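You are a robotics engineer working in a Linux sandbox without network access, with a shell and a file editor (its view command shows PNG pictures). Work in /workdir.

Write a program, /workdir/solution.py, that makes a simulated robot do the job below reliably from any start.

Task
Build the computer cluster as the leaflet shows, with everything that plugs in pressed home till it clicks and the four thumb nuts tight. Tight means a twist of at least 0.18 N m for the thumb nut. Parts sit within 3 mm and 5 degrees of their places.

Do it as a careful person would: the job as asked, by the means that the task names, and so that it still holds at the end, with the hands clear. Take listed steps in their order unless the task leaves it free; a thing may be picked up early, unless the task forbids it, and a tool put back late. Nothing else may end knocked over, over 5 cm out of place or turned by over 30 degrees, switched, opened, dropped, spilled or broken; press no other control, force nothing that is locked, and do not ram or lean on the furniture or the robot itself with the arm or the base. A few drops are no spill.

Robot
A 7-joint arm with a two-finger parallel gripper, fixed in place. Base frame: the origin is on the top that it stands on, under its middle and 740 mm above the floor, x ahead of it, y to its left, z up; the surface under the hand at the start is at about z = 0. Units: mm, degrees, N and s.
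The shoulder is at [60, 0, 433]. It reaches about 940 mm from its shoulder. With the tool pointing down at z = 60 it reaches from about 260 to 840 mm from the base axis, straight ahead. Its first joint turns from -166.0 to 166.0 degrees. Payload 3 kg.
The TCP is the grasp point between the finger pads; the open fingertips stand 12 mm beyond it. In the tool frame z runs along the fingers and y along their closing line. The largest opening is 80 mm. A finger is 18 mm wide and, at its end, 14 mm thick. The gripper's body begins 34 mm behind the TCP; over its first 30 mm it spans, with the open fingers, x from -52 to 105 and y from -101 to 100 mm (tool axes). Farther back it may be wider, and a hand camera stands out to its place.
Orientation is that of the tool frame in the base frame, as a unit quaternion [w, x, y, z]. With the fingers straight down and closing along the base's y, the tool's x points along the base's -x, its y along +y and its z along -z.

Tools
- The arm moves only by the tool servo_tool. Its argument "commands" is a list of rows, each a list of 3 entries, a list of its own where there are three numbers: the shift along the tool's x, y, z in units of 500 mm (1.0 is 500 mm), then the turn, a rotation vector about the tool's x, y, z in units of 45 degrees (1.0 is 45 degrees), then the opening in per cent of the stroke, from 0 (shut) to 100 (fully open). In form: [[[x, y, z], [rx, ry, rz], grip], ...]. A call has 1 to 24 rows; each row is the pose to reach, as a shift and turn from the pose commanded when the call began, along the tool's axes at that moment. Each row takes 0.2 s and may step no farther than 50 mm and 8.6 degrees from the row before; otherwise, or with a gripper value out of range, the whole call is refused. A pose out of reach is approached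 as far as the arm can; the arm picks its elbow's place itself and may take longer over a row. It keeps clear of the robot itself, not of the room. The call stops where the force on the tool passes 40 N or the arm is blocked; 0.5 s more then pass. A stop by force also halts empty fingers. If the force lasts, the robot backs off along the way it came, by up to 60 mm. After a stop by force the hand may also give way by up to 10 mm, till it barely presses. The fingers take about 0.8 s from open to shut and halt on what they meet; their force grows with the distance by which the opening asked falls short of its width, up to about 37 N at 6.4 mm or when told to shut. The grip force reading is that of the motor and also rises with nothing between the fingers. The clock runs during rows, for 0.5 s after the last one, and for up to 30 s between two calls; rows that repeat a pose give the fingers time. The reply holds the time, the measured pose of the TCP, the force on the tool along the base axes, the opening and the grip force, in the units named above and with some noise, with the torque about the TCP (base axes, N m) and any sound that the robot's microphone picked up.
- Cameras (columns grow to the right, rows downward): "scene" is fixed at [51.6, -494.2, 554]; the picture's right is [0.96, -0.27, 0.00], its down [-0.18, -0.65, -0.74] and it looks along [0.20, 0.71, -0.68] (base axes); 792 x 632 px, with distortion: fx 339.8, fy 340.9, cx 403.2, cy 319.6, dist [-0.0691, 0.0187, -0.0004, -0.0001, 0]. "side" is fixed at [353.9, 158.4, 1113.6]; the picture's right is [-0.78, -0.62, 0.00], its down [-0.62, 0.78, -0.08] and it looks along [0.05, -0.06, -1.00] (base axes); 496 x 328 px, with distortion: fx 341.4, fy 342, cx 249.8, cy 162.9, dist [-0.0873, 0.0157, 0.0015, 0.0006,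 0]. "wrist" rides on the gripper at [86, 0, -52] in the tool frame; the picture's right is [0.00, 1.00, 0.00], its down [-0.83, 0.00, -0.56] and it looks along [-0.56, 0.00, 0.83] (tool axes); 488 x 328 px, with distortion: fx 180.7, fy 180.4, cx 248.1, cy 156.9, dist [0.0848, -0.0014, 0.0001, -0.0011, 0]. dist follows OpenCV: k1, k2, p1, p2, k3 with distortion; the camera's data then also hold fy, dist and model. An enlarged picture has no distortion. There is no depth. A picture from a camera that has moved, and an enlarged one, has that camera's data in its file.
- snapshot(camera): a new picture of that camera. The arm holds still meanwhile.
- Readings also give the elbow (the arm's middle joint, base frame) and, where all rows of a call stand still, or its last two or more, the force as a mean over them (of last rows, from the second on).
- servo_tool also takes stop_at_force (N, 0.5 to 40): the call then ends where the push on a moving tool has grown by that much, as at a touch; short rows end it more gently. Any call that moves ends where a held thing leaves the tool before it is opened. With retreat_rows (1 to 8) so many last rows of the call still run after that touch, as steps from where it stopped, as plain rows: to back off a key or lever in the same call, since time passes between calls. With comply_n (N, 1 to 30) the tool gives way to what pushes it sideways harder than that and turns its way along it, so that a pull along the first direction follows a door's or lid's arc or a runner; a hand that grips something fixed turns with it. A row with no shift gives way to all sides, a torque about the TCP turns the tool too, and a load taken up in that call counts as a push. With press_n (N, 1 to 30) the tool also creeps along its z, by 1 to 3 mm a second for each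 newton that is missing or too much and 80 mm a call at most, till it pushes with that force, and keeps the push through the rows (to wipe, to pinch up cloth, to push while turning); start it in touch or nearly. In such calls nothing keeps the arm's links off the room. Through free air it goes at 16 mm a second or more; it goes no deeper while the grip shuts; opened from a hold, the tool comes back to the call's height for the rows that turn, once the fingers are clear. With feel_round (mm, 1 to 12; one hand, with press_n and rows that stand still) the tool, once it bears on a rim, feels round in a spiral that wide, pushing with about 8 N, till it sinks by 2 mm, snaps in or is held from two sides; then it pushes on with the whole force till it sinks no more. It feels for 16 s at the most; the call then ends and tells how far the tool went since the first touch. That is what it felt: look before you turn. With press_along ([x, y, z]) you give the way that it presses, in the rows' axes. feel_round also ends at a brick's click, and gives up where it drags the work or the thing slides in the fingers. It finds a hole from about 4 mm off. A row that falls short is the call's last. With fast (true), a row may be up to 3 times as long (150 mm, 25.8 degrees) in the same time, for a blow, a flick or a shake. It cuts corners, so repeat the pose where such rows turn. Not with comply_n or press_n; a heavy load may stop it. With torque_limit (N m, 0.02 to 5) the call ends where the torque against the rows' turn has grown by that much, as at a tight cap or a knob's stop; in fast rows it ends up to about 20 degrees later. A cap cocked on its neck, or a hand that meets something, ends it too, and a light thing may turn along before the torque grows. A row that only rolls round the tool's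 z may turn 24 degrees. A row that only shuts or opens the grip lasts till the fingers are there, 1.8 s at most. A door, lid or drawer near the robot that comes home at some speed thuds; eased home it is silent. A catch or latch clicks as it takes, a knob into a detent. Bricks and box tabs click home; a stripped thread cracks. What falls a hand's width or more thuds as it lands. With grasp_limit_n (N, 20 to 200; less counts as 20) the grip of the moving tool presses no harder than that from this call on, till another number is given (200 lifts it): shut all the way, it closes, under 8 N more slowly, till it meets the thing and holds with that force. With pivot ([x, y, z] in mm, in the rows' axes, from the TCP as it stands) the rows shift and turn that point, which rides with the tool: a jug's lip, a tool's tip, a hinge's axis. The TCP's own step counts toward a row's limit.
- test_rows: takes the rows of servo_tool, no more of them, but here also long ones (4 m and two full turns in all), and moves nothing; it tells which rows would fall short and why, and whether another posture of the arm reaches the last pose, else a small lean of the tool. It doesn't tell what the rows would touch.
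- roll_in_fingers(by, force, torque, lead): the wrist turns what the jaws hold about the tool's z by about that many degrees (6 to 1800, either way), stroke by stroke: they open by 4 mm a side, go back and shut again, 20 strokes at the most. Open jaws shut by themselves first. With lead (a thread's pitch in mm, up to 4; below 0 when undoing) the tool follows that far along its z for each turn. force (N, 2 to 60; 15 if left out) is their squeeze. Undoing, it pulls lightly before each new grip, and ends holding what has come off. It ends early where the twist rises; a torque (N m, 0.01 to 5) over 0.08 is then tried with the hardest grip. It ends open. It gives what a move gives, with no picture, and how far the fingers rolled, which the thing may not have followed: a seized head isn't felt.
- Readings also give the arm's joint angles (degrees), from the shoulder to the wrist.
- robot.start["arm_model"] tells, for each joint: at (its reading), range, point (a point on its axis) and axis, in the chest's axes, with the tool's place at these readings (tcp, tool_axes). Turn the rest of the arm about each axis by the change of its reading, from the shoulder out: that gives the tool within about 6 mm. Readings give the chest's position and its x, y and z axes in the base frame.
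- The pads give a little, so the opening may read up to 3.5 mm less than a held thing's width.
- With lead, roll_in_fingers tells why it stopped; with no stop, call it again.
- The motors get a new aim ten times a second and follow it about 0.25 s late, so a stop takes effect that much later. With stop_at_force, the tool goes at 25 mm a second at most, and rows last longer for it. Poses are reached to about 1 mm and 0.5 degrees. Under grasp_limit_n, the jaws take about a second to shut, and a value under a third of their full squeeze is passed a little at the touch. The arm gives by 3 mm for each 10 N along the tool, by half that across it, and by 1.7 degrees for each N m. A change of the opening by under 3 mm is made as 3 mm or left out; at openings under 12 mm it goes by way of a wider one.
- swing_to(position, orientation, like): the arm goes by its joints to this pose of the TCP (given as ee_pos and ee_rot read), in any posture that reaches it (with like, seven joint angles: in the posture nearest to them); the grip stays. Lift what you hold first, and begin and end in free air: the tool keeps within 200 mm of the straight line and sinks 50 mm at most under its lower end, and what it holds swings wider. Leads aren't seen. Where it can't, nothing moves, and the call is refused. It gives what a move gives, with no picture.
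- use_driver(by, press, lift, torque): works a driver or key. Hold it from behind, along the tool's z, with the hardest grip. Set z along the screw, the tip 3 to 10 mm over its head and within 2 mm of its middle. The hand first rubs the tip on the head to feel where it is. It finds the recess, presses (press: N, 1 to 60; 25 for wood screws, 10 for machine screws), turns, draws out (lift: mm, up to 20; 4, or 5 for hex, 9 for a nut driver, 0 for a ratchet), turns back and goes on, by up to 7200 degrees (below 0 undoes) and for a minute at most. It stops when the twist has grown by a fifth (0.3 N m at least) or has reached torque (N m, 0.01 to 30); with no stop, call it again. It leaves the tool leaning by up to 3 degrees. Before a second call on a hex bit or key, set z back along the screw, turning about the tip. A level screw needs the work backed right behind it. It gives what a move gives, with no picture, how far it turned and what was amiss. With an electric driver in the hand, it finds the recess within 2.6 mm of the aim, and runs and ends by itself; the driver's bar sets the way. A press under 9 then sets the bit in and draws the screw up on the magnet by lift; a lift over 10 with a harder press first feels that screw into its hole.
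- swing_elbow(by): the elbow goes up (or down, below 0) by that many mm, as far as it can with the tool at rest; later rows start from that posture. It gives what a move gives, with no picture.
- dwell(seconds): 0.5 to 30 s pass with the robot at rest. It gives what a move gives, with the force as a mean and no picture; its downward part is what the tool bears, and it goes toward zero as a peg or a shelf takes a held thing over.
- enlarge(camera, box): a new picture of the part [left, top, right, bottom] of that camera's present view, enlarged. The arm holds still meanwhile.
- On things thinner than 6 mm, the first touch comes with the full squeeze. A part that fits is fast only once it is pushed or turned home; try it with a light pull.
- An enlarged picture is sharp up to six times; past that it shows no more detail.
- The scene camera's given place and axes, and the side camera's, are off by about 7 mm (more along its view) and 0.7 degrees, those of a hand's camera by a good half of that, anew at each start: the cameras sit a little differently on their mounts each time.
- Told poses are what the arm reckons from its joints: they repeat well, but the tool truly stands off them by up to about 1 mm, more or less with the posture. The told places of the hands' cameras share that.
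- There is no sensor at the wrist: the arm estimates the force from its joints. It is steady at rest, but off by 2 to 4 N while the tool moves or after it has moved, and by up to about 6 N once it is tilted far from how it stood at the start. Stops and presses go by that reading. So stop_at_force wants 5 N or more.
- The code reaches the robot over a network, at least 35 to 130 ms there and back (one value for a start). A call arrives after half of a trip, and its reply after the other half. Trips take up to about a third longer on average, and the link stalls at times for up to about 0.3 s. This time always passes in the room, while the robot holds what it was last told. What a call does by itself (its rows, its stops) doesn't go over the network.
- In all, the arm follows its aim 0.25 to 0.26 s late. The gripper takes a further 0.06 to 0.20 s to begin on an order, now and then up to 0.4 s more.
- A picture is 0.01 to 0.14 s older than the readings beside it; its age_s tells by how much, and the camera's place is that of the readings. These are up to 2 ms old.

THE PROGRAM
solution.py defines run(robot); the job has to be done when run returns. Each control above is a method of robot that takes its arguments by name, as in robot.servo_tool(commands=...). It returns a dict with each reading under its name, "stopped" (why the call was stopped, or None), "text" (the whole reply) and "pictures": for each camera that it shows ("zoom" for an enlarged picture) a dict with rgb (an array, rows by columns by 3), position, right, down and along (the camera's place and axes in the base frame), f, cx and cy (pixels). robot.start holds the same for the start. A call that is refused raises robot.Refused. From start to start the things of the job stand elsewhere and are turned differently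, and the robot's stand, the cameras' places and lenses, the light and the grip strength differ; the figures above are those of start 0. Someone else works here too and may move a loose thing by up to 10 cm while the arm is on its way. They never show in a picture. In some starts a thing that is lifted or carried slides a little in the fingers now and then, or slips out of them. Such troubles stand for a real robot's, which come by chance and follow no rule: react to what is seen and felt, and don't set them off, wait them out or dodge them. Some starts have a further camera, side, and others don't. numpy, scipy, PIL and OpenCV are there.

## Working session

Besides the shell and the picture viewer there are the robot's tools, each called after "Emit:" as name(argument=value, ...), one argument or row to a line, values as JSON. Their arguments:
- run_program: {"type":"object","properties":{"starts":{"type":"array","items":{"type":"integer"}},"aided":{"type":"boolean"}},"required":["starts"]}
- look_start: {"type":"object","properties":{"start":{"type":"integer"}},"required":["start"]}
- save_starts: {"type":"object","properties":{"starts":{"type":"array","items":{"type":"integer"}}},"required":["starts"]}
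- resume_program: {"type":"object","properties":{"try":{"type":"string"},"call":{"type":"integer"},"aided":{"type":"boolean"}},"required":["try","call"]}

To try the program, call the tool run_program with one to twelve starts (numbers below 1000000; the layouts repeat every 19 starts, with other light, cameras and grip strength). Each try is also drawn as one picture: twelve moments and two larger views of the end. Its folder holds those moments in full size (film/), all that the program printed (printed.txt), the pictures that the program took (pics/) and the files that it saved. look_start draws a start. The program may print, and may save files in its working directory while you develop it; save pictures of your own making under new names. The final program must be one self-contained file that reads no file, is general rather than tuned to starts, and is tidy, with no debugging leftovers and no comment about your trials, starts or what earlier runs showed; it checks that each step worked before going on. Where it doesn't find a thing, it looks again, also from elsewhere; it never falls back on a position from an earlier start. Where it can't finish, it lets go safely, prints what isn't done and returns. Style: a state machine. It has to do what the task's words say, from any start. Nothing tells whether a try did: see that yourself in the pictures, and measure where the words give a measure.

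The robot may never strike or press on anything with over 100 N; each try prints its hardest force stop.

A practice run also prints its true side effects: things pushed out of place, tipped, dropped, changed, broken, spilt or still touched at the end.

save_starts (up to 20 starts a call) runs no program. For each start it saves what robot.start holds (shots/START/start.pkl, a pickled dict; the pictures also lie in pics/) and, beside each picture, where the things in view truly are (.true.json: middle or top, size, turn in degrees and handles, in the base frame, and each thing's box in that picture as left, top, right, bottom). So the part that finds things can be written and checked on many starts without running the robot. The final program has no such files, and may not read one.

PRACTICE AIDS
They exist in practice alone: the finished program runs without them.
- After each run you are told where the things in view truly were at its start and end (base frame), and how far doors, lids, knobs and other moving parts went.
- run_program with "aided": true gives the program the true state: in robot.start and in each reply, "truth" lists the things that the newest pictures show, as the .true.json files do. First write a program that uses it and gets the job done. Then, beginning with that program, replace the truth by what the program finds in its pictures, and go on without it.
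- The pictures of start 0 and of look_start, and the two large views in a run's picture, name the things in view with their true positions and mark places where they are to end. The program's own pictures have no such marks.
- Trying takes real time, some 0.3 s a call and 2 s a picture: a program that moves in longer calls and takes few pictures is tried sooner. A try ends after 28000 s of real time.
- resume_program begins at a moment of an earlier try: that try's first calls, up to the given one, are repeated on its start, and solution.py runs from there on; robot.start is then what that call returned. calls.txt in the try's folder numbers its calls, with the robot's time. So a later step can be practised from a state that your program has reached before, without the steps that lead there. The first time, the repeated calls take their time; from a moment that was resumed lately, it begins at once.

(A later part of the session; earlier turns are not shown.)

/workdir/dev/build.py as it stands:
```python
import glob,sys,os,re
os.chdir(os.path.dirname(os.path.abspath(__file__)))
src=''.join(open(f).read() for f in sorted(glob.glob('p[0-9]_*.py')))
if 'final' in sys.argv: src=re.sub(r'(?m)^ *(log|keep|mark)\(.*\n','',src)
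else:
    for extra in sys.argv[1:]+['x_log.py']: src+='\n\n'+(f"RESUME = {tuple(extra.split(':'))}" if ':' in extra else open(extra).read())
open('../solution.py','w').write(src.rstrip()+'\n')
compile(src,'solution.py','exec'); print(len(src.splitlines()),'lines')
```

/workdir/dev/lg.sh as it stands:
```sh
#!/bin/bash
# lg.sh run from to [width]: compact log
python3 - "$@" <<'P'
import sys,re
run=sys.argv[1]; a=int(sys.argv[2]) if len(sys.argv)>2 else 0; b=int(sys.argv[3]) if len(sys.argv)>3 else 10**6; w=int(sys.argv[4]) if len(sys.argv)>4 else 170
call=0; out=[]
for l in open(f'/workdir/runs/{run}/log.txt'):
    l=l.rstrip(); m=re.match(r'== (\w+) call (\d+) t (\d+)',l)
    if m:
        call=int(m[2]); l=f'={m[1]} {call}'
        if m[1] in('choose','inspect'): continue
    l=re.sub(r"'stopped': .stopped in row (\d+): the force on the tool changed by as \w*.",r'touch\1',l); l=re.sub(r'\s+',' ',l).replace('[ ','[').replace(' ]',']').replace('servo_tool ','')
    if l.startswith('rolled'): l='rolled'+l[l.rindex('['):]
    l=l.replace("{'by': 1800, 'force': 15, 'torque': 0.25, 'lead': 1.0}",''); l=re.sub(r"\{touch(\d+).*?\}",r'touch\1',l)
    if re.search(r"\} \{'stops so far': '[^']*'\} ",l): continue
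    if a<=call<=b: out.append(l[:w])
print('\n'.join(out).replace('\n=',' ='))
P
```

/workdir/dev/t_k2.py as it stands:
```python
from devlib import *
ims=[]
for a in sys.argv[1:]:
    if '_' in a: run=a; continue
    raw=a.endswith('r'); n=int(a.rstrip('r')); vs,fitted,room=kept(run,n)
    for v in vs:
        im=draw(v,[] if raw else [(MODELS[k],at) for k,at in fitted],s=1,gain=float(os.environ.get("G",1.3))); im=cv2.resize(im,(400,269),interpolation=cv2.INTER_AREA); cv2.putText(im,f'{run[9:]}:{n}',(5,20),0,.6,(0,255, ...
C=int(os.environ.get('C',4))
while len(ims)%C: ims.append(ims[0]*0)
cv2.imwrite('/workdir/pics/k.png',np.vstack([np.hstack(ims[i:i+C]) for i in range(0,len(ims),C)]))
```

```bash
cd /workdir/dev; python3 t_k2.py 024_start27 113 114 115 116 024_start25 136 137 138 ; ./lg.sh 024_start25 898 1030 140 | grep -vE "travel|hunt" | cut -c1-130 | head -42
```

```text
=pick 898
PICK drive 2.2 w10 tcp[0 0 32] -> goal -6° [422. -428. 14.] -5° [246. 21. 27.]
[138] glance drive 0.87 [-1.32 0.58 -0.24] [0.11 0.01 -0.12]
at grip [0.34 -0.13 -0.12 -0.37 0.01 -0.03]
[139] note drive 0.26 [-0.02 -0.01 -0.02 0.02 0.06 -0.01] 9.3 =lift 909
[140] load drive 0.73 [0. -0. 0.] 9.3
[141] note drive 0.86 [-0.13 -0.3 0.02 -0.26 -0.44 -0.23] 9.3 =bring 912
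 REFUSED 913 swing_to {'position': [344.262, 43.299, 222.385], 'orientation': [-0.045, 0.988, 0.005, 0.147], 'like': [13.094, -4.7
[142] load drive 0.69 [0. -0. 0.] 9.3
[143] glance board 0.7 [0.34 0.61 0.27] [-0.01 -0.02 -0.12]
[144] load drive 0.62 [-0. 0. 0.] 9.3
[145] glance board 0.73 [0.41 -0.02 0.3] [0.03 -0.04 -0.14] =insert 929
 ! 933 {'stop_at_force': 6} touch4 [-0.3, 0.2, -1.5]
 standoff [-0.12 0.79 4.64] [-0.3, 0.2, -1.5]
 standoff [-0.12 0.79 4.64] [-0.3, 0.2, -1.5]
 standoff [-0.62 0.48 4.34] [-1.4, -3.5, 24.7]
FAULT the drive did not go in =recover 936
[146] load drive 0.78 [-0. 0. -0.] 9.6 =replan 939
REPLAN drive 2.4 w10 tcp[1 1 32] -> goal -5° [247. 22. 28.] =bring 939
[147] load drive 0.67 [-0. 0. -0.] 9.6
[148] glance board 0.7 [-0.27 0.43 -0.01] [-0. -0.01 -0.05]
[149] load drive 0.62 [-0. 0. -0.] 9.6
[150] glance board 0.72 [0.24 -0.05 -0.] [0.04 -0.06 0.15] =insert 953
 ! 957 {'stop_at_force': 6} touch4 [-0.2, -0.6, 1.0]
 standoff [-0.01 0.32 4.35] [-0.2, -0.6, 1.0]
 standoff [-0.01 0.32 4.35] [-0.2, -0.6, 1.0]
 standoff [-0.42 -1.81 2.25] [-6.2, -4.1, 25.3]
FAULT the drive did not go in =recover 960
[151] load drive 0.52 [1.99 -1.51 -20.63] 9.6 SLID =replan 963
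REPLAN drive 4.0 w10 tcp[1 0 30] -> holder 16° [366. 249. 16.] =bring 963
 REFUSED 964 swing_to {'position': [475.441, 111.983, 112.631], 'orientation': [-0.039, 0.919, -0.379, 0.102], 'like': [29.097, 30
[152] load drive 0.57 [0. 0. -0.] 9.6
[153] glance card tray 0.74 [-0.37 -0.13 -0.07] [-0.01 -0.01 0.07]
[154] load drive 0.61 [0. 0. 0.] 9.6
[155] glance card tray 0.73 [-0.15 0.1 -0.24] [-0.02 0.03 0.01] =insert 980
 standoff [-0.07 0.89 -0.05] [1.4, -0.1, 0.3]
 standoff [-0.07 0.89 -0.05] [1.4, -0.1, 0.3]
[156] load drive 0.62 [0. 0. -0.] 9.6 =release 986
opened [0.58 -0.38 0.53] [0.1, 0.2, 0.1]
[157] glance drive 0.58 [0.9 -0.48 0.46] [0.39 0.57 -0.16] =pick 990
PICK drive 1.8 w10 tcp[0 0 32] -> goal -5° [366. 248. 14.] -5° [247. 22. 28.]
[158] glance drive 0.55 [-1.34 -0.05 0.15] [0.02 -0.05 -0.04]
```

View /workdir/pics/k.png

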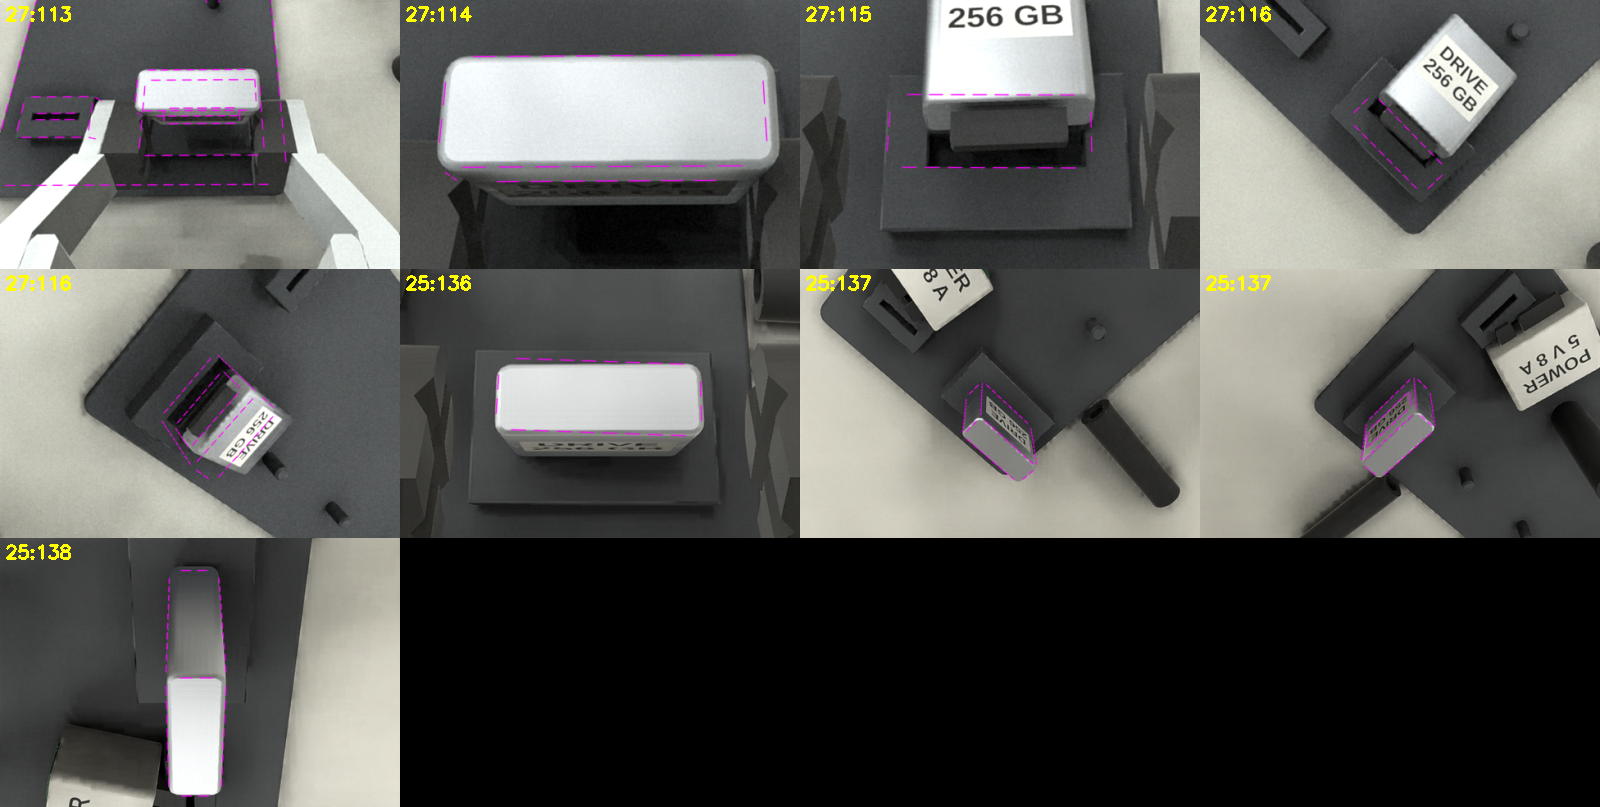

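```bash
cd /workdir/dev; wc -l p*.py x_log.py build.py; nproc; free -g | head -2; ls /workdir/runs | tail -14
```

```text
    99 p0_base.py
   261 p1_models.py
   344 p2_vision.py
   179 p3_search.py
   158 p4_body.py
   230 p5_room.py
   305 p6_plan.py
    92 p7_arm.py
   213 p8_eyes.py
   440 p9_job.py
    61 x_log.py
     8 build.py
  2390 total
2
               total        used        free      shared  buff/cache   available
Mem:               3           0           3           0           0           3
023_start4
023_start9
024_start19
024_start21
024_start22
024_start23
024_start24
024_start25
024_start27
024_start32
024_start33
024_start34
024_start35
024_start36
```

```bash
cd /workdir/dev; cat p9_job.py
```

```text
# ----------------------------------------------------------------------------- the job

STOCK = [{"deck": 1}, {"base": 1}, {"card tray": 1}, {"power tray": 1}, *({colour: 1} for colour in CARD_COLOURS),
         {"nut": 4}, {"fuse": 1}, {"drive": 4, "power": 1}, {"spacer": 4}]
SPACER_FOOT = BOARD_SEAT + BOARD_TOP
DECK_FOOT = SPACER_FOOT + 60
NUT_FOOT = DECK_FOOT + DECK_TOP
STATIONS = [[(x, -170) for x in (300, 0, -300)], [(x, -330) for x in (-450, -150, 150, 450)], [(x, 0) for x in (480, 280, -280, -480)]]
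LOOKOUTS = [(400, 100, 0), (350, -250, 0), (250, 400, 0)]
PITCH, THREAD_START, RUN_DOWN, TIGHT = 1.0, 7.0, 2250, 0.2
LAST_JOINT = np.eye(7)[6]
ROLL_READING = "joints allow a turn about the tool's z of"
PATIENCE = 60
NUDGES = [(0, 0), (0.8, 0.8), (-0.8, -0.8), (0.8, -0.8), (-0.8, 0.8)]


def leaflet_steps(room):
    """The steps in their order, each a list of a kind of part and its site."""
    def socket(kind, place):
        return kind, Site("goal", board, shift(*place, SOCKET_TOP) @ alike(kind), -MODELS[kind].lo[2])

    def on_studs(kind, at):
        return kind, Site("goal", base, at @ alike(kind), STUD_TOP - at[2, 3], roll=15 * (kind == "nut"))

    (base,), (board,) = room.of("base"), room.of("board")
    side = max(HALF_TURNS, key=lambda side: (base.at @ side)[:, 1] @ room.table[:, 1])
    return [[on_studs("board", side @ shift(z=BOARD_SEAT))],
            [socket(colour, place) for colour, place in CARD_SOCKETS.items()],
            [socket("drive", place) for place in DRIVE_SOCKETS],
            [socket("fuse", FUSE_SOCKET)], [socket("power", POWER_SOCKET)],
            [on_studs("spacer", shift(*stud, SPACER_FOOT)) for stud in STUDS],
            [on_studs("deck", shift(z=DECK_FOOT))],
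            [on_studs("nut", shift(*stud, NUT_FOOT)) for stud in STUDS]]


class Builder(Worker):
    """The state machine. Each state is a method that gives the next one."""

    def __init__(self, robot):
        super().__init__(robot)
        self.steps, self.thing, self.goals, self.move, self.stop = [], None, [], None, None
        self.calibrated, self.first_views, self.lost, self.flaws = False, [], [], []
        self.surveys, self.searches, self.attempts, self.troubles, self.balks = 0, 0, 0, 0, Counter()

    def run(self, state):
        while state:
            mark(self, state)
            try:
                state = state()
            except (Fault, self.robot.Refused) as fault:
                log('FAULT', fault)
                self.troubles += 1
                state = self.recover if self.troubles < PATIENCE + 20 else None
        self.report()

    # --- learning where things are

    def rise(self):
        self.glide(moved(self.tool, 100 * EZ))
        return self.choose

    def balance(self, views):
        self.white = table_colour(views)
        for view in views:
            view.prepare(self.white, self.room.hidden)
        return views

    def find_leaflet(self):
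        """The leaflet shows where the table is."""
        self.first_views = self.survey(np.array(LOOKOUTS[self.troubles % len(LOOKOUTS)]), 2, self.room.places(25), 2000)
        if not self.first_views or not self.find({"leaflet": 1}, self.balance(self.first_views)):
            raise Fault("the leaflet was not seen")
        return self.choose

    def survey_table(self):
        """Pictures of the whole table, from other stations each time."""
        stations = STATIONS[self.surveys % len(STATIONS)]
        self.surveys += 1
        return [view for station in stations for view in self.survey(carry(self.room.table, [*station, 0]), 5, self.room.places(25))]

    def take_stock(self):
        """Finds the board, calibrates the camera on it, and then finds all the rest."""
        self.room.things = self.room.of("stand", "leaflet")
        views = self.balance(self.survey_table())
        for view in views:
            view.discount(self.room.things)
        if not any(map(self.calibrate, sightings("board", [UPRIGHT], self.room.places, views, 1))):
            raise Fault("the board was not seen well")
        self.calibrated = True
        for view in views + self.first_views:
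            view.aim(self.mount)
        leaflet, = self.room.of("leaflet")
        for _ in range(2):
            leaflet.at = judged("leaflet", leaflet.at, self.first_views, []).at
            log('leaflet', leaflet.at[:3, 3], heading(leaflet.at[:, 0]), judged("leaflet", leaflet.at, self.first_views, []).score)
        leaflet.doubt, self.first_views = DOUBT / 2, []
        for wanted in STOCK:
            self.find(wanted, views, 2 if "spacer" in wanted else 1)
        return self.choose

    def missing(self):
        """How many things of each kind aren't known."""
        return sum(map(Counter, STOCK), Counter(board=1)) - Counter(thing.kind for thing in self.room.things)

    def search_table(self):
        self.searches += 1
        views = self.survey_table()
        for kind, count in self.missing().items():
            self.find({kind: count}, views, len(rests_of(kind)))
        return self.choose

    def search_near(self):
        """Looks for a thing round where it was last. One that is fixed and doesn't show elsewhere is still there."""
        def places(step):
            found = self.room.places(step)
            return found[np.linalg.norm((found - middle)[:, :2], axis=1) < 190]

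        thing = self.lost[-1]
        middle, aside = thing.middle, 90 * unit(np.cross(EZ, thing.middle - self.chain.shoulder))
        views = [view for station in (middle - aside, middle + aside) for view in self.survey(station, 5, places(25))]
        self.lost.pop()
        keep(f'near {thing.kind}', views, [thing])
        if not self.find({thing.kind: 1}, views, len(rests_of(thing.kind)), places) and not thing.loose:
            self.absent.remove(thing)
            self.room.things.append(thing)
            thing.doubt = 0.0
        return self.choose

    def lose(self, thing):
        """Takes a thing out of the room. If it was really seen there, it will be looked for near by."""
        self.room.things.remove(thing)
        self.absent.append(thing)
        self.lost += [thing] * int(thing.score > FAIR or not thing.loose)
        self.troubles += 1

    def inspect(self):
        if not self.look_closely(self.thing):
            self.lose(self.thing)
        return self.choose

    # --- deciding

    def open_sites(self):
        """For each step that is not done, what is left of it."""
        filled = [thing.site for thing in self.room.things + self.absent]
        return [left for step in self.steps for left in [[(kind, site) for kind, site in step if site not in filled]] if left]

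    def choose(self):
        """Finds what to do next: to look for something, or to move a part of the present step or what is in its way."""
        room = self.room
        if self.steps and not self.open_sites() or self.troubles > PATIENCE:
            return self.finish
        if not self.calibrated:
            return self.take_stock if room.of("leaflet") else self.find_leaflet
        if self.lost:
            return self.search_near
        self.thing = next((thing for thing in room.things if thing.loose and thing.score < 0.55), None)
        if self.thing:
            return self.inspect
        if self.missing() and self.surveys < 2:
            return self.search_table
        if room.of("base") and room.of("board"):
            self.steps = self.steps or leaflet_steps(room)
            parts = [thing for thing in room.of(*dict(self.open_sites()[0])) if thing.loose]
            parts.sort(key=lambda part: (len(part.failed) // 2, not part.site, len(room.over(part)), -part.moves, part.doubt, -part.score))
            state = next(filter(None, map(self.prepare, parts)), None)
            if state:
                return state
        if self.missing() and self.searches < len(STATIONS):
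            return self.search_table
        self.thing = next((thing for thing in room.things if thing.doubt and thing.kind not in ("stand", "leaflet")), None)
        return self.inspect if self.thing else self.drag

    def drag(self):
        """Drags a part that can't be taken where it lies some way aside."""
        wanted = dict(self.open_sites()[0]) if self.steps else {}
        for self.thing in [thing for thing in self.room.of(*wanted) if thing.loose and not thing.site and thing.moves < 6]:
            path, q = plan_drag(self.room, self.thing, self.q) or (None, None)
            if q is not None:
                log('DRAG', self.thing.kind, path[2][:3, 2:].T, (path[-1] - path[2])[:3, 3])
                self.thing.moves += 1
                self.set_jaws(0)
                self.travel(path[0], q)
                if not self.glide(moved(path[2], 3 * EZ), 10, stop_at_force=8)["stopped"]:
                    down = (-self.tool[2, :3]).tolist()
                    self.wait(8, press_n=8, press_along=down)
                    self.glide(moved(self.tool, (path[-1] - path[2])[:3, 3]), 5, press_n=8, press_along=down)
                    self.thing.at = moved(self.thing.at, (self.tool - path[2])[:3, 3] * [1, 1, 0])
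                self.glide(moved(self.tool, HOVER * EZ), 15)
                self.distrust([self.thing, *self.room.near(self.thing, 20)])
                return self.choose
        return self.uncover

    def uncover(self):
        """While something is missing, moves the things that lie highest, as it may be under them."""
        covers = [thing for thing in self.room.things if thing.loose and not thing.moves and not thing.site and self.missing()]
        covers.sort(key=lambda thing: -np.sort(thing.corners[:, 2])[3])
        state = next(filter(None, (self.prepare(thing, aside=True) for thing in covers[:4])), None)
        self.searches = len(STATIONS) - 1
        return state or self.finish

    def prepare(self, thing, waiting=(), aside=False):
        """The state that gets a thing on its way, or first deals with what hinders that. None if there is none."""
        room, waiting = self.room, (*waiting, thing)
        if thing.doubt:
            self.thing = thing
            return self.inspect
        for other in room.over(thing):
            state = other not in waiting and self.prepare(other, waiting)
            if state:
                return state
        goals = [] if aside else [site for kind, site in self.open_sites()[0] if kind == thing.kind][:1]
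        while len(waiting) < 7:
            move = next_move(room, thing, goals, self.q, waiting)
            if not move:
                break
            host = move.stops[1].site.host
            if host and room.uppermost(host).doubt:
                return self.prepare(room.uppermost(host))
            blockers = [other for stop in move.stops for other in stop.blockers]
            if not blockers:
                self.thing, self.goals, self.move = thing, goals, move
                return self.pick
            state = self.prepare(blockers[0], waiting)
            if state:
                return state
            waiting += (blockers[0],)
        return None

    # --- moving a thing

    def hover(self, at, grip, height):
        tool = at @ grip
        return moved(tool, way_up(tool) * height)

    def pick(self):
        thing, (_, grip, self.width, (start, self.stop)) = self.thing, self.move
        log('PICK', thing.kind, describe(self.move))
        thing.at, self.attempts = start.at, 0
        thing.failed.append(grip)
        self.set_jaws(self.width + 2 * PLAY)
        self.travel(self.hover(thing.at, grip, HOVER), start.q)
        at, support = self.glance(thing, (2, 2, 0.3, 0.3, 0.3, 2))
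        if support < 0.33 or np.linalg.norm(carry(at, thing.model.middle) - thing.middle) > 3.5:
            raise Fault(f"the {thing.kind} is not where it was")
        self.settle(self.hover(at, grip, 22), stop_at_force=10)
        if self.glide(at @ grip, rest=1, stop_at_force=10)["stopped"] and apart(self.tool, at @ grip)[0] > 1.5:
            raise Fault("the fingers met something")
        off = twist(inverse(at @ grip) @ self.tool)
        log('at grip', off)
        self.set_jaws(0)
        self.distrust(self.room.near(thing, 4))
        thing.site, self.load = None, (thing, grip @ untwist(off * [1, 0, 1, 0, 1, 0]))
        if abs(self.opening - self.width + 1) > 3:
            raise Fault(f"the fingers did not close on the {thing.kind}")
        self.note_load(self.load_picture(), 0.05)
        return self.lift

    def lift(self):
        self.glide(moved(self.tool, way_up(self.tool) * HOVER), 10)
        view = self.load_picture()
        slid = self.track_load(view)
        self.note_load(view)
        return self.replan if slid else self.bring

    def distrust(self, things):
        for thing in things:
            thing.doubt = DOUBT if thing.loose else thing.doubt

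    def replan(self):
        """Finds where the thing in the hand can go as it is held now; after some attempts it is only put down."""
        thing, grip = self.load
        self.attempts += 1
        sure = not any(self.room.uppermost(site.host).doubt for site in self.goals)
        goals = self.goals if sure and self.attempts < 5 and self.troubles <= PATIENCE else []
        move = next_move(self.room, thing, goals, self.q, self.room.things, Grips([grip], [self.width], [0.0], [0]))
        if not move or self.attempts > 7:
            self.stop = Stop(Site("table", None, []), moved(thing.at, -thing.corners[:, 2].min() * EZ), self.q, [])
            return self.put_down
        self.stop, = move.stops
        log('REPLAN', thing.kind, describe(move))
        return self.bring

    def bring(self):
        site = self.stop.site
        self.travel(self.hover(self.stop.at, self.load[1], site.depth + HOVER), self.stop.q)
        if site.host:
            return self.align
        return self.replan if self.track_load() and self.attempts < 7 else self.put_down

    def put_down(self):
        thing, grip = self.load
        if not self.glide(self.hover(self.stop.at, grip, 8), 20, stop_at_force=8)["stopped"]:
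            self.glide(self.hover(self.stop.at, grip, -0.5), 2, stop_at_force=6)
        thing.moves += 1
        return self.release

    def align(self):
        """Closes in on the site, with the load and the host in the same camera's view."""
        room, thing, site = self.room, self.load[0], self.stop.site
        plate, doubt = room.uppermost(site.host), (1.5, 1.5, 0.4, 0.1, 0.1, 0.5)
        local = min(site.local, key=lambda local: np.abs(site.host.at @ local - self.stop.at).sum())
        span = np.maximum(thing.model.hi - thing.model.middle, 30) + 10
        for height in (25, 4):
            self.settle(site.host.at @ local @ shift(z=site.depth + height) @ self.load[1], stop_at_force=10)
            if self.track_load():
                return self.replan
            around = carry(site.host.at @ local, lattice([-span[0], span[0]], [-span[1], span[1]], [0, site.depth]))
            view, spot = self.picture_of(around), around.mean(0)
            if height > 20:
                at, support = self.match(plate, view, spot, doubt, aside=4)
                if support < 0.48 and self.balks[site] < 2:
                    self.balks[site] += 1
                    plate.doubt = DOUBT
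                    raise Fault(f"the {plate.kind} is not where it was")
                room.shift(plate, at if support > 0.4 else plate.at)
            if height < 20 or plate is not site.host:
                at, support = self.match(site.host, view, spot, doubt, 1.5)
                room.shift(site.host, at if support > 0.4 else site.host.at)
        self.stop = self.stop._replace(at=site.host.at @ local)
        return self.insert

    def standoff(self):
        """How high the load is above its site."""
        log('   standoff', twist(inverse(self.stop.at) @ self.tool @ inverse(self.load[1]))[:3], self.reply['force'])
        return (inverse(self.stop.at) @ self.tool @ inverse(self.load[1]))[2, 3]

    def clicked(self):
        return any(sound in self.reply.get("heard", "") for sound in ("snap", "click"))

    def insert(self):
        """Lowers the load into its site, feels for the opening if it meets the rim, and presses a plug home."""
        (thing, grip), site = self.load, self.stop.site
        plug, plate = site.use == "goal" and thing.kind in PLUGS, thing.kind in FURNITURE
        rim = site.depth - 1.2 if plug else THREAD_START if thing.kind == "nut" else 1.5
        seat = self.stop.at @ shift(*NUDGES[self.attempts % len(NUDGES) * plate])
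        down = (-seat[:3, 2] @ self.tool[:3, :3]).tolist()
        self.settle(seat @ shift(z=site.depth + 2) @ grip, stop_at_force=10)
        self.glide(seat @ grip, 2, stop_at_force=6)
        self.check_load()
        if plate and rim < self.standoff() < site.depth - 7:
            self.wait(24, press_n=8, press_along=down)
        if not plate and self.standoff() > rim:
            self.wait(4, press_n=28 if plug else 10, feel_round=3, press_along=down)
            log('felt', self.reply.get('the tool went since the first touch'))
        for force in (26, 30) * plug:
            if not self.clicked() and -2 < self.standoff() < site.depth:
                self.wait(12, press_n=force, press_along=down)
        self.check_load()
        home = self.clicked() if plug else self.standoff() < rim + 0.5
        if site.use == "holder":
            self.track_load()
        if not home or thing.doubt:
            self.glide(moved(self.tool, (site.depth + 30) * EZ), 5)
            self.room.uppermost(site.host).doubt = DOUBT * (self.attempts > 1)
            raise Fault(f"the {thing.kind} did not go in")
        thing.site = site
        return self.tighten if thing.kind == "nut" else self.release

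    def roll_room(self, way):
        """How far the last joint alone can roll the hand, one way or the other."""
        rolls, told = np.arange(5, 330, 5), np.max(way * np.array(self.reply.get(ROLL_READING, (90, -90))))
        q = self.q + way * np.outer(rolls, LAST_JOINT)
        things = [thing for thing in self.room.things if thing.root is not self.load[0].root]
        gaps = self.room.hand_gaps(self.chain.tool(q), self.width + 2 * PLAY, things, 12)
        free = np.min([gaps.pop(None) + 15, self.chain.margin(q), told - rolls, *gaps.values()], axis=0) >= 3
        return way * rolls[free.cumprod() > 0].max(initial=5)

    def tighten(self):
        """Runs the nut down by strokes of the last joint, and turns on till three strokes in a row meet the twist at once."""
        def twirl(roll, turned):
            if not self.swing(axis @ turn(EZ, roll) @ shift(z=min(turned / 360 * PITCH, height)), q + roll * LAST_JOINT, 0):
                ends[int(roll > 0)] *= 0.8

        q, height, ends, turned, stalls = self.q, self.standoff(), [self.roll_room(-1), self.roll_room(1)], 0.0, 0
        axis = pointing(np.r_[(self.tool @ inverse(self.load[1]))[:2, 3], self.tool[2, 3]], heading(-self.tool[:, 0]))
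        log('ends', ends, self.reply.get(ROLL_READING))
        for _ in range(90):
            roll = self.q[6] - q[6]
            if turned < RUN_DOWN - 5:
                stroke = min(ends[1] - roll, RUN_DOWN - turned)
                twirl(roll + stroke, turned + stroke)
                gained = self.q[6] - q[6] - roll
            else:
                gained = self.roll(min(ends[1] - roll, 60), torque_limit=TIGHT)
                stalls = stalls + 1 if self.reply["stopped"] and gained < 20 else 0
            turned += gained
            log('stroke', round(gained), round(turned), stalls, self.reply['torque'][2], self.reply['force'], self.tool[:3, 3] - axis[:3, 3])
            if stalls > 2 or turned > 1.5 * RUN_DOWN:
                break
            self.set_jaws(self.width + 2 * PLAY)
            twirl(max(ends[0], min(-60, ends[1] - RUN_DOWN + turned)), turned)
            self.set_jaws(0)
            self.check_load()
        self.flaws += ["a thumb nut did not come tight"] * (stalls < 3)
        return self.release

    def release(self):
        (thing, grip), site = self.load, self.stop.site
        thing.at, self.load = self.stop.at if thing.site else self.tool @ inverse(grip), None
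        self.set_jaws(self.width + 2 * site.play)
        log('opened', twist(inverse(self.stop.at @ grip) @ self.tool)[:3], self.reply['force'])
        self.glide(moved(self.tool, way_up(self.tool) * (site.depth + HOVER)), 15)
        thing.doubt = DOUBT if thing.loose or thing.kind in FURNITURE else 0.0
        if site.use == "holder":
            thing.at = thing.at @ shift(z=-DROP)
            at, support = self.glance(thing, (1.5, 1.5, 0.5, 1, 1, 2))
            thing.at, thing.doubt = (at, 0.0) if support > 0.5 else (thing.at, DOUBT)
        if site.host and self.attempts < 4:
            thing.failed, self.searches = thing.failed[:-1], 0
        return self.choose

    def recover(self):
        """Backs away, and distrusts what was known of the thing in work."""
        if self.load and abs(self.opening - self.width + 1) > 3:
            thing, grip = self.load
            thing.at, thing.site, self.load = self.tool @ inverse(grip), None, None
            self.lose(thing)
            self.distrust(other for other in self.room.things if other.distance(thing.middle * [1, 1, 0]) < 60)
            self.set_jaws(max(self.opening, self.width) + 2 * PLAY)
        self.rise_to_air()
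        if self.load:
            self.track_load(doubt=3)
            return self.replan
        self.distrust([self.thing] if self.thing else [])
        return self.choose

    def finish(self):
        self.rise_to_air()

    def report(self):
        left = Counter(kind for step in self.open_sites() for kind, _ in step)
        flaws = self.flaws + [f"{count} x {kind} not built in" for kind, count in left.items()]
        flaws += ["the board or the base was not found"] * (not self.steps)
        print("Not done: " + "; ".join(flaws) if flaws else "The cluster is built.")


def run(robot):
    builder = Builder(robot)
    builder.run(builder.rise)
```

```bash
cd /workdir/dev; cat p0_base.py p1_models.py
```

```text
"""Builds the computer cluster of the leaflet with one arm and its wrist camera.

Every thing on the table has a model made of boxes and cylinders. The models are fitted to the
wrist camera's pictures, and grips and paths are planned among them. Plug-in parts that lie flat
are first stood up in their tray's holder and then taken again from above.
Units are mm, degrees and N; a pose is a 4 x 4 matrix.
"""
import itertools
from collections import Counter, namedtuple
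from functools import cached_property, lru_cache

import cv2
import numpy as np
from scipy.optimize import least_squares
from scipy.sparse.csgraph import dijkstra
from scipy.spatial import ConvexHull
from scipy.spatial.transform import Rotation

cv2.setNumThreads(1)
EX, EY, EZ = AXES = np.eye(3)


# ----------------------------------------------------------------------------- poses

def unit(v):
    v = np.asarray(v, float)
    return v / np.maximum(np.linalg.norm(v, axis=-1, keepdims=True), 1e-9)


def pose(place=(0, 0, 0), axes=AXES):
    out = np.eye(4)
    out[:3, :3], out[:3, 3] = axes, place
    return out


def shift(x=0.0, y=0.0, z=0.0):
    return pose((x, y, z))


def turn(axis, degrees):
    return pose(axes=Rotation.from_rotvec(unit(axis) * np.radians(degrees)).as_matrix())


def flat(x, y, z, yaw):
    return shift(x, y, z) @ turn(EZ, yaw)


def inverse(t):
    return np.linalg.inv(t)


def carry(t, points):
    """Points as a pose carries them; with several poses, one set of points for each."""
    return np.asarray(points) @ np.swapaxes(t[..., :3, :3], -1, -2) + (t[:3, 3] if t.ndim == 2 else t[:, None, :3, 3])


def lowest(t, points):
    """The height of the lowest of the carried points."""
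    return (t[..., 2, :3] @ np.transpose(points)).min(-1) + t[..., 2, 3]


def moved(t, by):
    """The pose t, shifted along the base's axes."""
    return pose(t[:3, 3] + by, t[:3, :3])


def twist(t):
    """Shift and rotation vector of a pose."""
    return np.r_[t[:3, 3], Rotation.from_matrix(t[:3, :3]).as_rotvec(degrees=True)]


def untwist(v):
    return pose(v[:3], Rotation.from_rotvec(v[3:], degrees=True).as_matrix())


def apart(a, b):
    """Distance and angle between two poses."""
    v = twist(inverse(a) @ b)
    return np.linalg.norm(v[:3]), np.linalg.norm(v[3:])


def heading(v):
    return np.degrees(np.arctan2(v[1], v[0]))


def angle(a, b):
    return np.degrees(np.arccos(np.clip(np.dot(unit(a), unit(b)), -1, 1)))


def spread(lo, hi, step):
    """The middles of equal cells, no longer than step, from lo to hi."""
    n = max(1, int(np.ceil((hi - lo) / step)))
    return lo + (np.arange(n) + 0.5) * (hi - lo) / n


def lattice(*ranges):
    return np.stack(np.meshgrid(*ranges, indexing="ij"), -1).reshape(-1, len(ranges))


# ----------------------------------------------------------------------------- models

class Solid:
    """A box, or an upright cylinder within that box. One without thickness is a mark on a face."""

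    def __init__(self, x, y, z, colour=None, round=False, hard=True, edges=True, corner=1.0, bevel=0.0):
        lo, hi = np.array([r if np.ndim(r) else (r, r) for r in (x, y, z)], float).T
        self.lo, self.hi, self.middle, self.half = lo, hi, (lo + hi) / 2, (hi - lo) / 2
        self.mark = self.half.min() == 0
        self.colour, self.round, self.corner, self.edges, self.bevel = colour, round, corner + bevel, edges, bevel
        self.hard, self.corners = hard and not self.mark, lattice(*zip(lo, hi))

    def edge_samples(self, step):
        """Rows of point, tangent, the normals of both faces, a cylinder's radius for its outline, and the bevel."""
        rows = []
        if self.round:
            radius = self.half[0]
            for a in spread(0, 2 * np.pi, min(step / radius, 0.6)):
                out = np.array([np.cos(a), np.sin(a), 0])
                for end in ([1] if self.mark else [-1, 1]):
                    point = self.middle + radius * out + end * self.half[2] * EZ
                    rows.append(np.r_[point, np.cross(EZ, out), end * EZ, EZ if self.mark else out, 0, self.bevel])
            if not self.mark:
                for z, side in lattice(spread(self.lo[2] + 1, self.hi[2] - 1, step), [-radius, radius]):
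                    rows.append(np.r_[self.middle[:2], z, EZ, 0 * EZ, 0 * EZ, side, 0])
            return rows
        for k in range(3):
            if self.half[k] < self.corner + 0.7:
                continue
            i, j = (k + 1) % 3, (k + 2) % 3
            for a, b in itertools.product(*([-1, 1] if self.half[n] else [1] for n in (i, j))):
                normals = (a * AXES[i], b * AXES[j])
                if self.mark:
                    normals = (AXES[np.argmin(self.half)],) * 2
                for s in spread(self.corner - self.half[k], self.half[k] - self.corner, step):
                    point = self.middle + a * self.half[i] * AXES[i] + b * self.half[j] * AXES[j] + s * AXES[k]
                    rows.append(np.r_[point, AXES[k], normals[0], normals[1], 0, self.bevel])
        return rows

    def skin_samples(self, step, rim=False):
        """Rows of point and normal all over the surface; with rim, out to the very edges."""
        def ticks(k, step=step):
            if rim:
                return np.linspace(self.lo[k], self.hi[k], int(np.ceil(2 * self.half[k] / step)) + 1)
            return spread(self.lo[k], self.hi[k], min(step, max(self.half[k], 2.5)))

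        faces = []
        for k, side in itertools.product(range(3), (-1, 1)):
            if (self.mark and (self.half[k] or side < 0)) or (self.round and k < 2):
                continue
            points = lattice(*([self.middle[k] + side * self.half[k]] if n == k else ticks(n) for n in range(3)))
            if self.round:
                points = points[np.linalg.norm((points - self.middle)[:, :2], axis=1) < self.half[0]]
            faces.append(np.c_[points, np.tile(side * AXES[k], (len(points), 1))])
        if self.round and not self.mark:
            a, z = lattice(spread(0, 2 * np.pi, min(step / self.half[0], 0.8)), ticks(2)).T
            out = np.c_[np.cos(a), np.sin(a), 0 * a]
            faces.append(np.c_[self.middle[:2] + self.half[0] * out[:, :2], z, out])
        return np.vstack(faces)


def about(middle, size):
    return middle - size / 2, middle + size / 2


def cylinder(x, y, diameter, z, colour=None, **more):
    return Solid(about(x, diameter), about(y, diameter), z, colour, round=True, **more)


def slotted(x, y, block, slot, z, colour, inside=None):
    """A socket or a tray's holder: a block with the mouth of a slot on its top."""
    return [Solid(about(x, block[0]), about(y, block[1]), z, colour),
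            Solid(about(x, slot[0]), about(y, slot[1]), z[1], inside)]


class Model:
    """The shape and the colours of one kind of thing."""

    def __init__(self, solids, step):
        self.solids, self.step = solids, step
        hard = [s for s in solids if s.hard]
        self.middles, self.halves = np.array([s.middle for s in hard]), np.array([s.half for s in hard])
        self.rounds = np.array([s.round for s in hard])
        self.lo, self.hi = (self.middles - self.halves).min(0), (self.middles + self.halves).max(0)
        self.middle, self.radius = (self.lo + self.hi) / 2, np.linalg.norm(self.hi - self.lo) / 2
        self.corners = lattice(*zip(self.lo, self.hi))
        self.colours = sorted({s.colour for s in solids if s.colour})

    def distance(self, points):
        """Signed distance of points, given in the model's frame, from its surface."""
        d = np.abs(points[..., None, :] - self.middles)
        d[..., self.rounds, :2] = np.linalg.norm(d[..., self.rounds, :2], axis=-1, keepdims=True) * [1, 0]
        d -= self.halves
        return (np.linalg.norm(np.maximum(d, 0), axis=-1) + np.minimum(d.max(-1), 0)).min(-1)

    def hides(self, points, eye):
        """Which points lie behind the model as seen from eye; all in the model's frame."""
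        ray = eye - points
        slope = 1 / np.where(np.abs(ray) < 1e-6, 1e-6, ray)[:, None]
        start = points[:, None] - self.middles
        a, b = (-self.halves - start) * slope, (self.halves - start) * slope
        near, far = np.minimum(a, b).max(-1), np.maximum(a, b).min(-1)
        if self.rounds.any():
            s, r = start[:, self.rounds, :2], ray[:, None, :2]
            rr = (r * r).sum(-1) + 1e-9
            mid = -(s * r).sum(-1) / rr
            room = mid ** 2 - ((s * s).sum(-1) - self.halves[self.rounds, 0] ** 2) / rr
            half = np.sqrt(np.abs(room)) * np.sign(room)
            near[:, self.rounds] = np.maximum(near[:, self.rounds], mid - half)
            far[:, self.rounds] = np.minimum(far[:, self.rounds], mid + half)
        return ((np.maximum(near, 0) < far) & (near < 1)).any(1)

    @cached_property
    def edges(self):
        rows = np.array([row for s in self.solids if s.edges for row in s.edge_samples(self.step)])
        return rows[(rows[:, 12] != 0) | (self.distance(rows[:, :3] + 0.1 * (rows[:, 6:9] + rows[:, 9:12])) > 0)]

    def edges_from(self, eye):
        """Points and tangents of the edges, which of them an eye sees, and the points lifted off the surface."""
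        points, tangents, one, two, radius, bevel = np.split(self.edges, [3, 6, 9, 12, 13], axis=1)
        sight = unit(eye - points)
        side, first, second = unit(np.cross(tangents, sight)), (one * sight).sum(1), (two * sight).sum(1)
        lifted = points + side * radius + 0.1 * (one + two + side * np.sign(radius))
        crest = np.where((first * second < 0)[:, None], side * (side * (one + two)).sum(1, keepdims=True), one + two)
        points = points + side * radius + bevel * (unit(crest) - one - two)
        facing = (np.maximum(first, second) > 0.12) | (radius[:, 0] != 0)
        facing &= np.abs((tangents * sight).sum(1)) < 0.97
        facing[facing] = ~self.hides(lifted[facing], eye)
        return points, tangents, facing, lifted

    @cached_property
    def skin(self):
        """Points, normals and colours on the faces that show a known colour."""
        rows, colours = [], []
        for k, solid in enumerate(self.solids):
            if solid.colour:
                own = solid.skin_samples(self.step * 1.4)
                own = own[self.distance(own[:, :3] + 0.1 * own[:, 3:]) > 0]
                for mark in self.solids[k + 1:]:
                    if mark.mark:
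                        own = own[(np.abs(own[:, :3] - mark.middle) > mark.half + 0.5).any(1)]
                rows.append(own)
                colours += [solid.colour] * len(own)
        rows = np.vstack(rows)
        return rows[:, :3], rows[:, 3:], np.array(colours)

    @lru_cache(maxsize=None)
    def look_from(self, direction, most):
        """What shows from a direction: short pieces of edges as starts and ends, and patches as colour, points and weight."""
        def thinned(points, count):
            points = points[np.random.default_rng(0).permutation(len(points))[:int(count) + 2]]
            return np.float32(np.c_[points, np.ones(len(points))].T)

        eye = self.middle + unit(direction) * (300 + 2 * self.radius)
        rims, tangents, shown, _ = self.edges_from(eye)
        points, normals, colours = self.skin
        seen = (normals * unit(eye - points)).sum(1) > 0.25
        seen[seen] = ~self.hides((points + 0.1 * normals)[seen], eye)
        names, counts = np.unique(colours[seen], return_counts=True)
        weights = np.minimum(counts, 12) * np.where(names == "pale", 0.4, 1.0) * counts ** 0.25
        patches = [(name, thinned(points[seen & (colours == name)], 0.6 * most * weight), weight)
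                   for name, weight in zip(names, weights / max(weights.sum(), 1))]
        most *= 2 if self.radius > 100 else 1
        return thinned(rims[shown], most), thinned((rims + tangents)[shown], most), patches

    @cached_property
    def shell(self):
        """Points all over the surface, for clearances."""
        points = np.vstack([s.skin_samples(np.clip(s.half.max() / 4, 3.5, 14), rim=True)[:, :3]
                            for s in self.solids if s.hard])
        return points[self.distance(points) > -0.3].astype(np.float32)


CARD_COLOURS = ("red", "yellow", "blue", "purple")
STUDS = lattice([-101.0, 101.0], [-51.0, 51.0])
BOARD_SEAT, STUD_TOP, BOARD_TOP, SOCKET_TOP, HOLDER_TOP, DECK_TOP = 16.0, 90.0, 1.6, 11.6, 14.0, 3.0
CARD_SOCKETS = {colour: (-72.0 + 40 * k, 22.0) for k, colour in enumerate(CARD_COLOURS)}
DRIVE_SOCKETS = [(x, -36.0) for x, _ in CARD_SOCKETS.values()]
POWER_SOCKET, FUSE_SOCKET = (83.0, 14.0), (83.0, -26.0)
CARD_HOLDERS = [(x, 26.2) for x in (-72.0, -24.0, 24.0, 72.0)]
DRIVE_HOLDERS = [(x, -38.0) for x, _ in CARD_HOLDERS]
POWER_HOLDER, FUSE_HOLDER = (94.0, 24.0), (94.0, -30.0)


def card_model(colour):
    """Like all plug-in parts it stands along z with its tab below z = 0. Its fins face +x."""
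    fins = [Solid(12.2, about(y, 1.9), (0, 35.8), colour) for y in (-10.6, 0, 10.6)]
    return Model([Solid((0.75, 12.2), (-22.1, 22.1), (0, 35.8), colour), Solid((-0.75, 0.75), (-28, 28), (0, 42), colour),
                  Solid((-0.75, 0.75), (-22.3, 22.3), (-7, 0), "brass"),
                  Solid((-3.7, -0.75), (-20, 20), (4, 23), edges=False)] + fins, 5)


def board_model():
    top = (BOARD_TOP, SOCKET_TOP)
    solids = [Solid((-111, 111), (-61, 61), (0, BOARD_TOP), "green", corner=5)]
    solids += [cylinder(x, y, 6.6, BOARD_TOP) for x, y in STUDS]
    for colour, (x, y) in CARD_SOCKETS.items():
        solids += slotted(x, y, (13.2, 54), (3.8, 46.5), top, colour)
    for x, y in DRIVE_SOCKETS:
        solids += slotted(x, y, (10.8, 30), (5.3, 22.4), top, "black")
    solids += slotted(*POWER_SOCKET, (14.2, 36.2), (5.5, 27.5), top, "pale")
    return Model(solids + slotted(*FUSE_SOCKET, (10.2, 24.2), (3.5, 17.7), top, "orange"), 8)


def card_tray_model():
    solids = [Solid((-98.3, 98.3), (-61, 61), (1.5, 3.5), "dark", corner=6)]
    for card, drive in zip(CARD_HOLDERS, DRIVE_HOLDERS):
        solids += slotted(*card, (30, 62), (3.1, 46.8), (3.5, HOLDER_TOP), "dark")
        solids += slotted(*drive, (20, 36), (4.2, 21.7), (3.5, HOLDER_TOP), "dark")
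    return Model(solids, 8)


def power_tray_model():
    solids = [Solid((-116.3, 116.3), (-55.2, 55.2), (1.5, 3.5), "dark", corner=6)]
    solids += slotted(*POWER_HOLDER, (26, 44), (5.4, 27.8), (3.5, HOLDER_TOP), "dark")
    solids += slotted(*FUSE_HOLDER, (14, 26), (2.2, 18), (3.5, HOLDER_TOP), "dark")
    return Model(solids + [cylinder(x, 28, 5.6, (3.5, 17.5)) for x in (-94, -48, -2, 44)], 6)


def base_model():
    solids = [Solid((-117.6, 117.6), (-67.8, 67.8), (0.5, 9.5), "steel", corner=8)]
    for x, y in STUDS:
        solids += [cylinder(x, y, 12.7, (9.5, BOARD_SEAT)), cylinder(x, y, 5.4, (BOARD_SEAT, 76)),
                   cylinder(x, y, 6, (76, 87.7)), cylinder(x, y, 3.5, (87.7, STUD_TOP))]
    return Model(solids, 6)


def deck_model():
    solids = [Solid((-7, 7), (-32, 32), (DECK_TOP, 23), "black", corner=4),
              Solid((-111, 111), (-61, 61), (0, DECK_TOP), "pale", corner=6)]
    solids += [Solid(about(x, 50), (-25, 25), (DECK_TOP, 13), "grille", corner=4) for x in (-54.5, 54.5)]
    return Model(solids + [cylinder(x, y, 6.6, DECK_TOP) for x, y in STUDS], 8)


def leaflet_model():
    """An A3 sheet; y runs up from the middle of its lower edge."""
    cells = [Solid((x, x + 101), (93, 268), 0, corner=3) for x in (-202, -101, 0, 101)]
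    drawings = [Solid(about(x, 46), about(y, 16), 0, "green", edges=False) for x, y in ((-48, 222), (52, 208), (153, 208))]
    prop = [Solid((-190, 190), (0.65 * depth, 297 - 1.55 * depth), (-depth, -2), edges=False) for depth in (40, 80, 120)]
    return Model([Solid((-210, 210), (0, 297), (-2, 0)), *prop, Solid((-202, 202), (8, 181), 0), *cells, *drawings,
                  Solid((39, 158), (13, 84), 0), *(cylinder(x, y, 10, 0, "brass") for x, y in lattice([47, 150], [20, 77]))], 12)


MODELS = {
    **{colour: card_model(colour) for colour in CARD_COLOURS},
    "drive": Model([Solid((-5.1, 5.1), (-14.8, 14.8), (0, 36.1), "pale", bevel=0.8),
                    Solid((-1.1, 1.1), (-10.2, 10.2), (-6, 0), "black", bevel=0.4), Solid(5.1, (-12.05, 12.05), (12.1, 28.2)),
                    Solid(5.1, (-10, 10), (14.5, 25.5), "print", edges=False)], 3.5),
    "power": Model([Solid((-10, 10), (-19, 19), (0, 26.5), "pale", bevel=1.2),
                    *(Solid((-1.6, 1.6), y, (-5.7, 0), "black", bevel=0.3) for y in ((-13.4, 3.8), (6.6, 13.4))),
                    Solid((-5, 5), (4, 14), 26.5, "green"), Solid(10, (-12, 12), (7, 19), "print", edges=False)], 3.5),
    "fuse": Model([Solid((-3.4, 3.4), (-9.2, 9.2), (0, 13), "orange"), Solid((-0.5, 0.5), (-8.2, 8.2), (-6, 0), "pale")], 2),
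    "spacer": Model([cylinder(0, 0, 15, (0, 60), "black")], 3),
    "nut": Model([cylinder(0, 0, 25.4, (5, 16), "brass"), cylinder(0, 0, 14, (0, 5), edges=False),
                  cylinder(0, 0, 6.4, 16)], 4),
    "board": board_model(), "deck": deck_model(), "base": base_model(),
    "card tray": card_tray_model(), "power tray": power_tray_model(), "leaflet": leaflet_model(),
    "stand": Model([Solid((-180, 147), (-127, 217), (68, 100)), Solid((-200, -180), (-127, 217), (100, 900))], 12),
}
```

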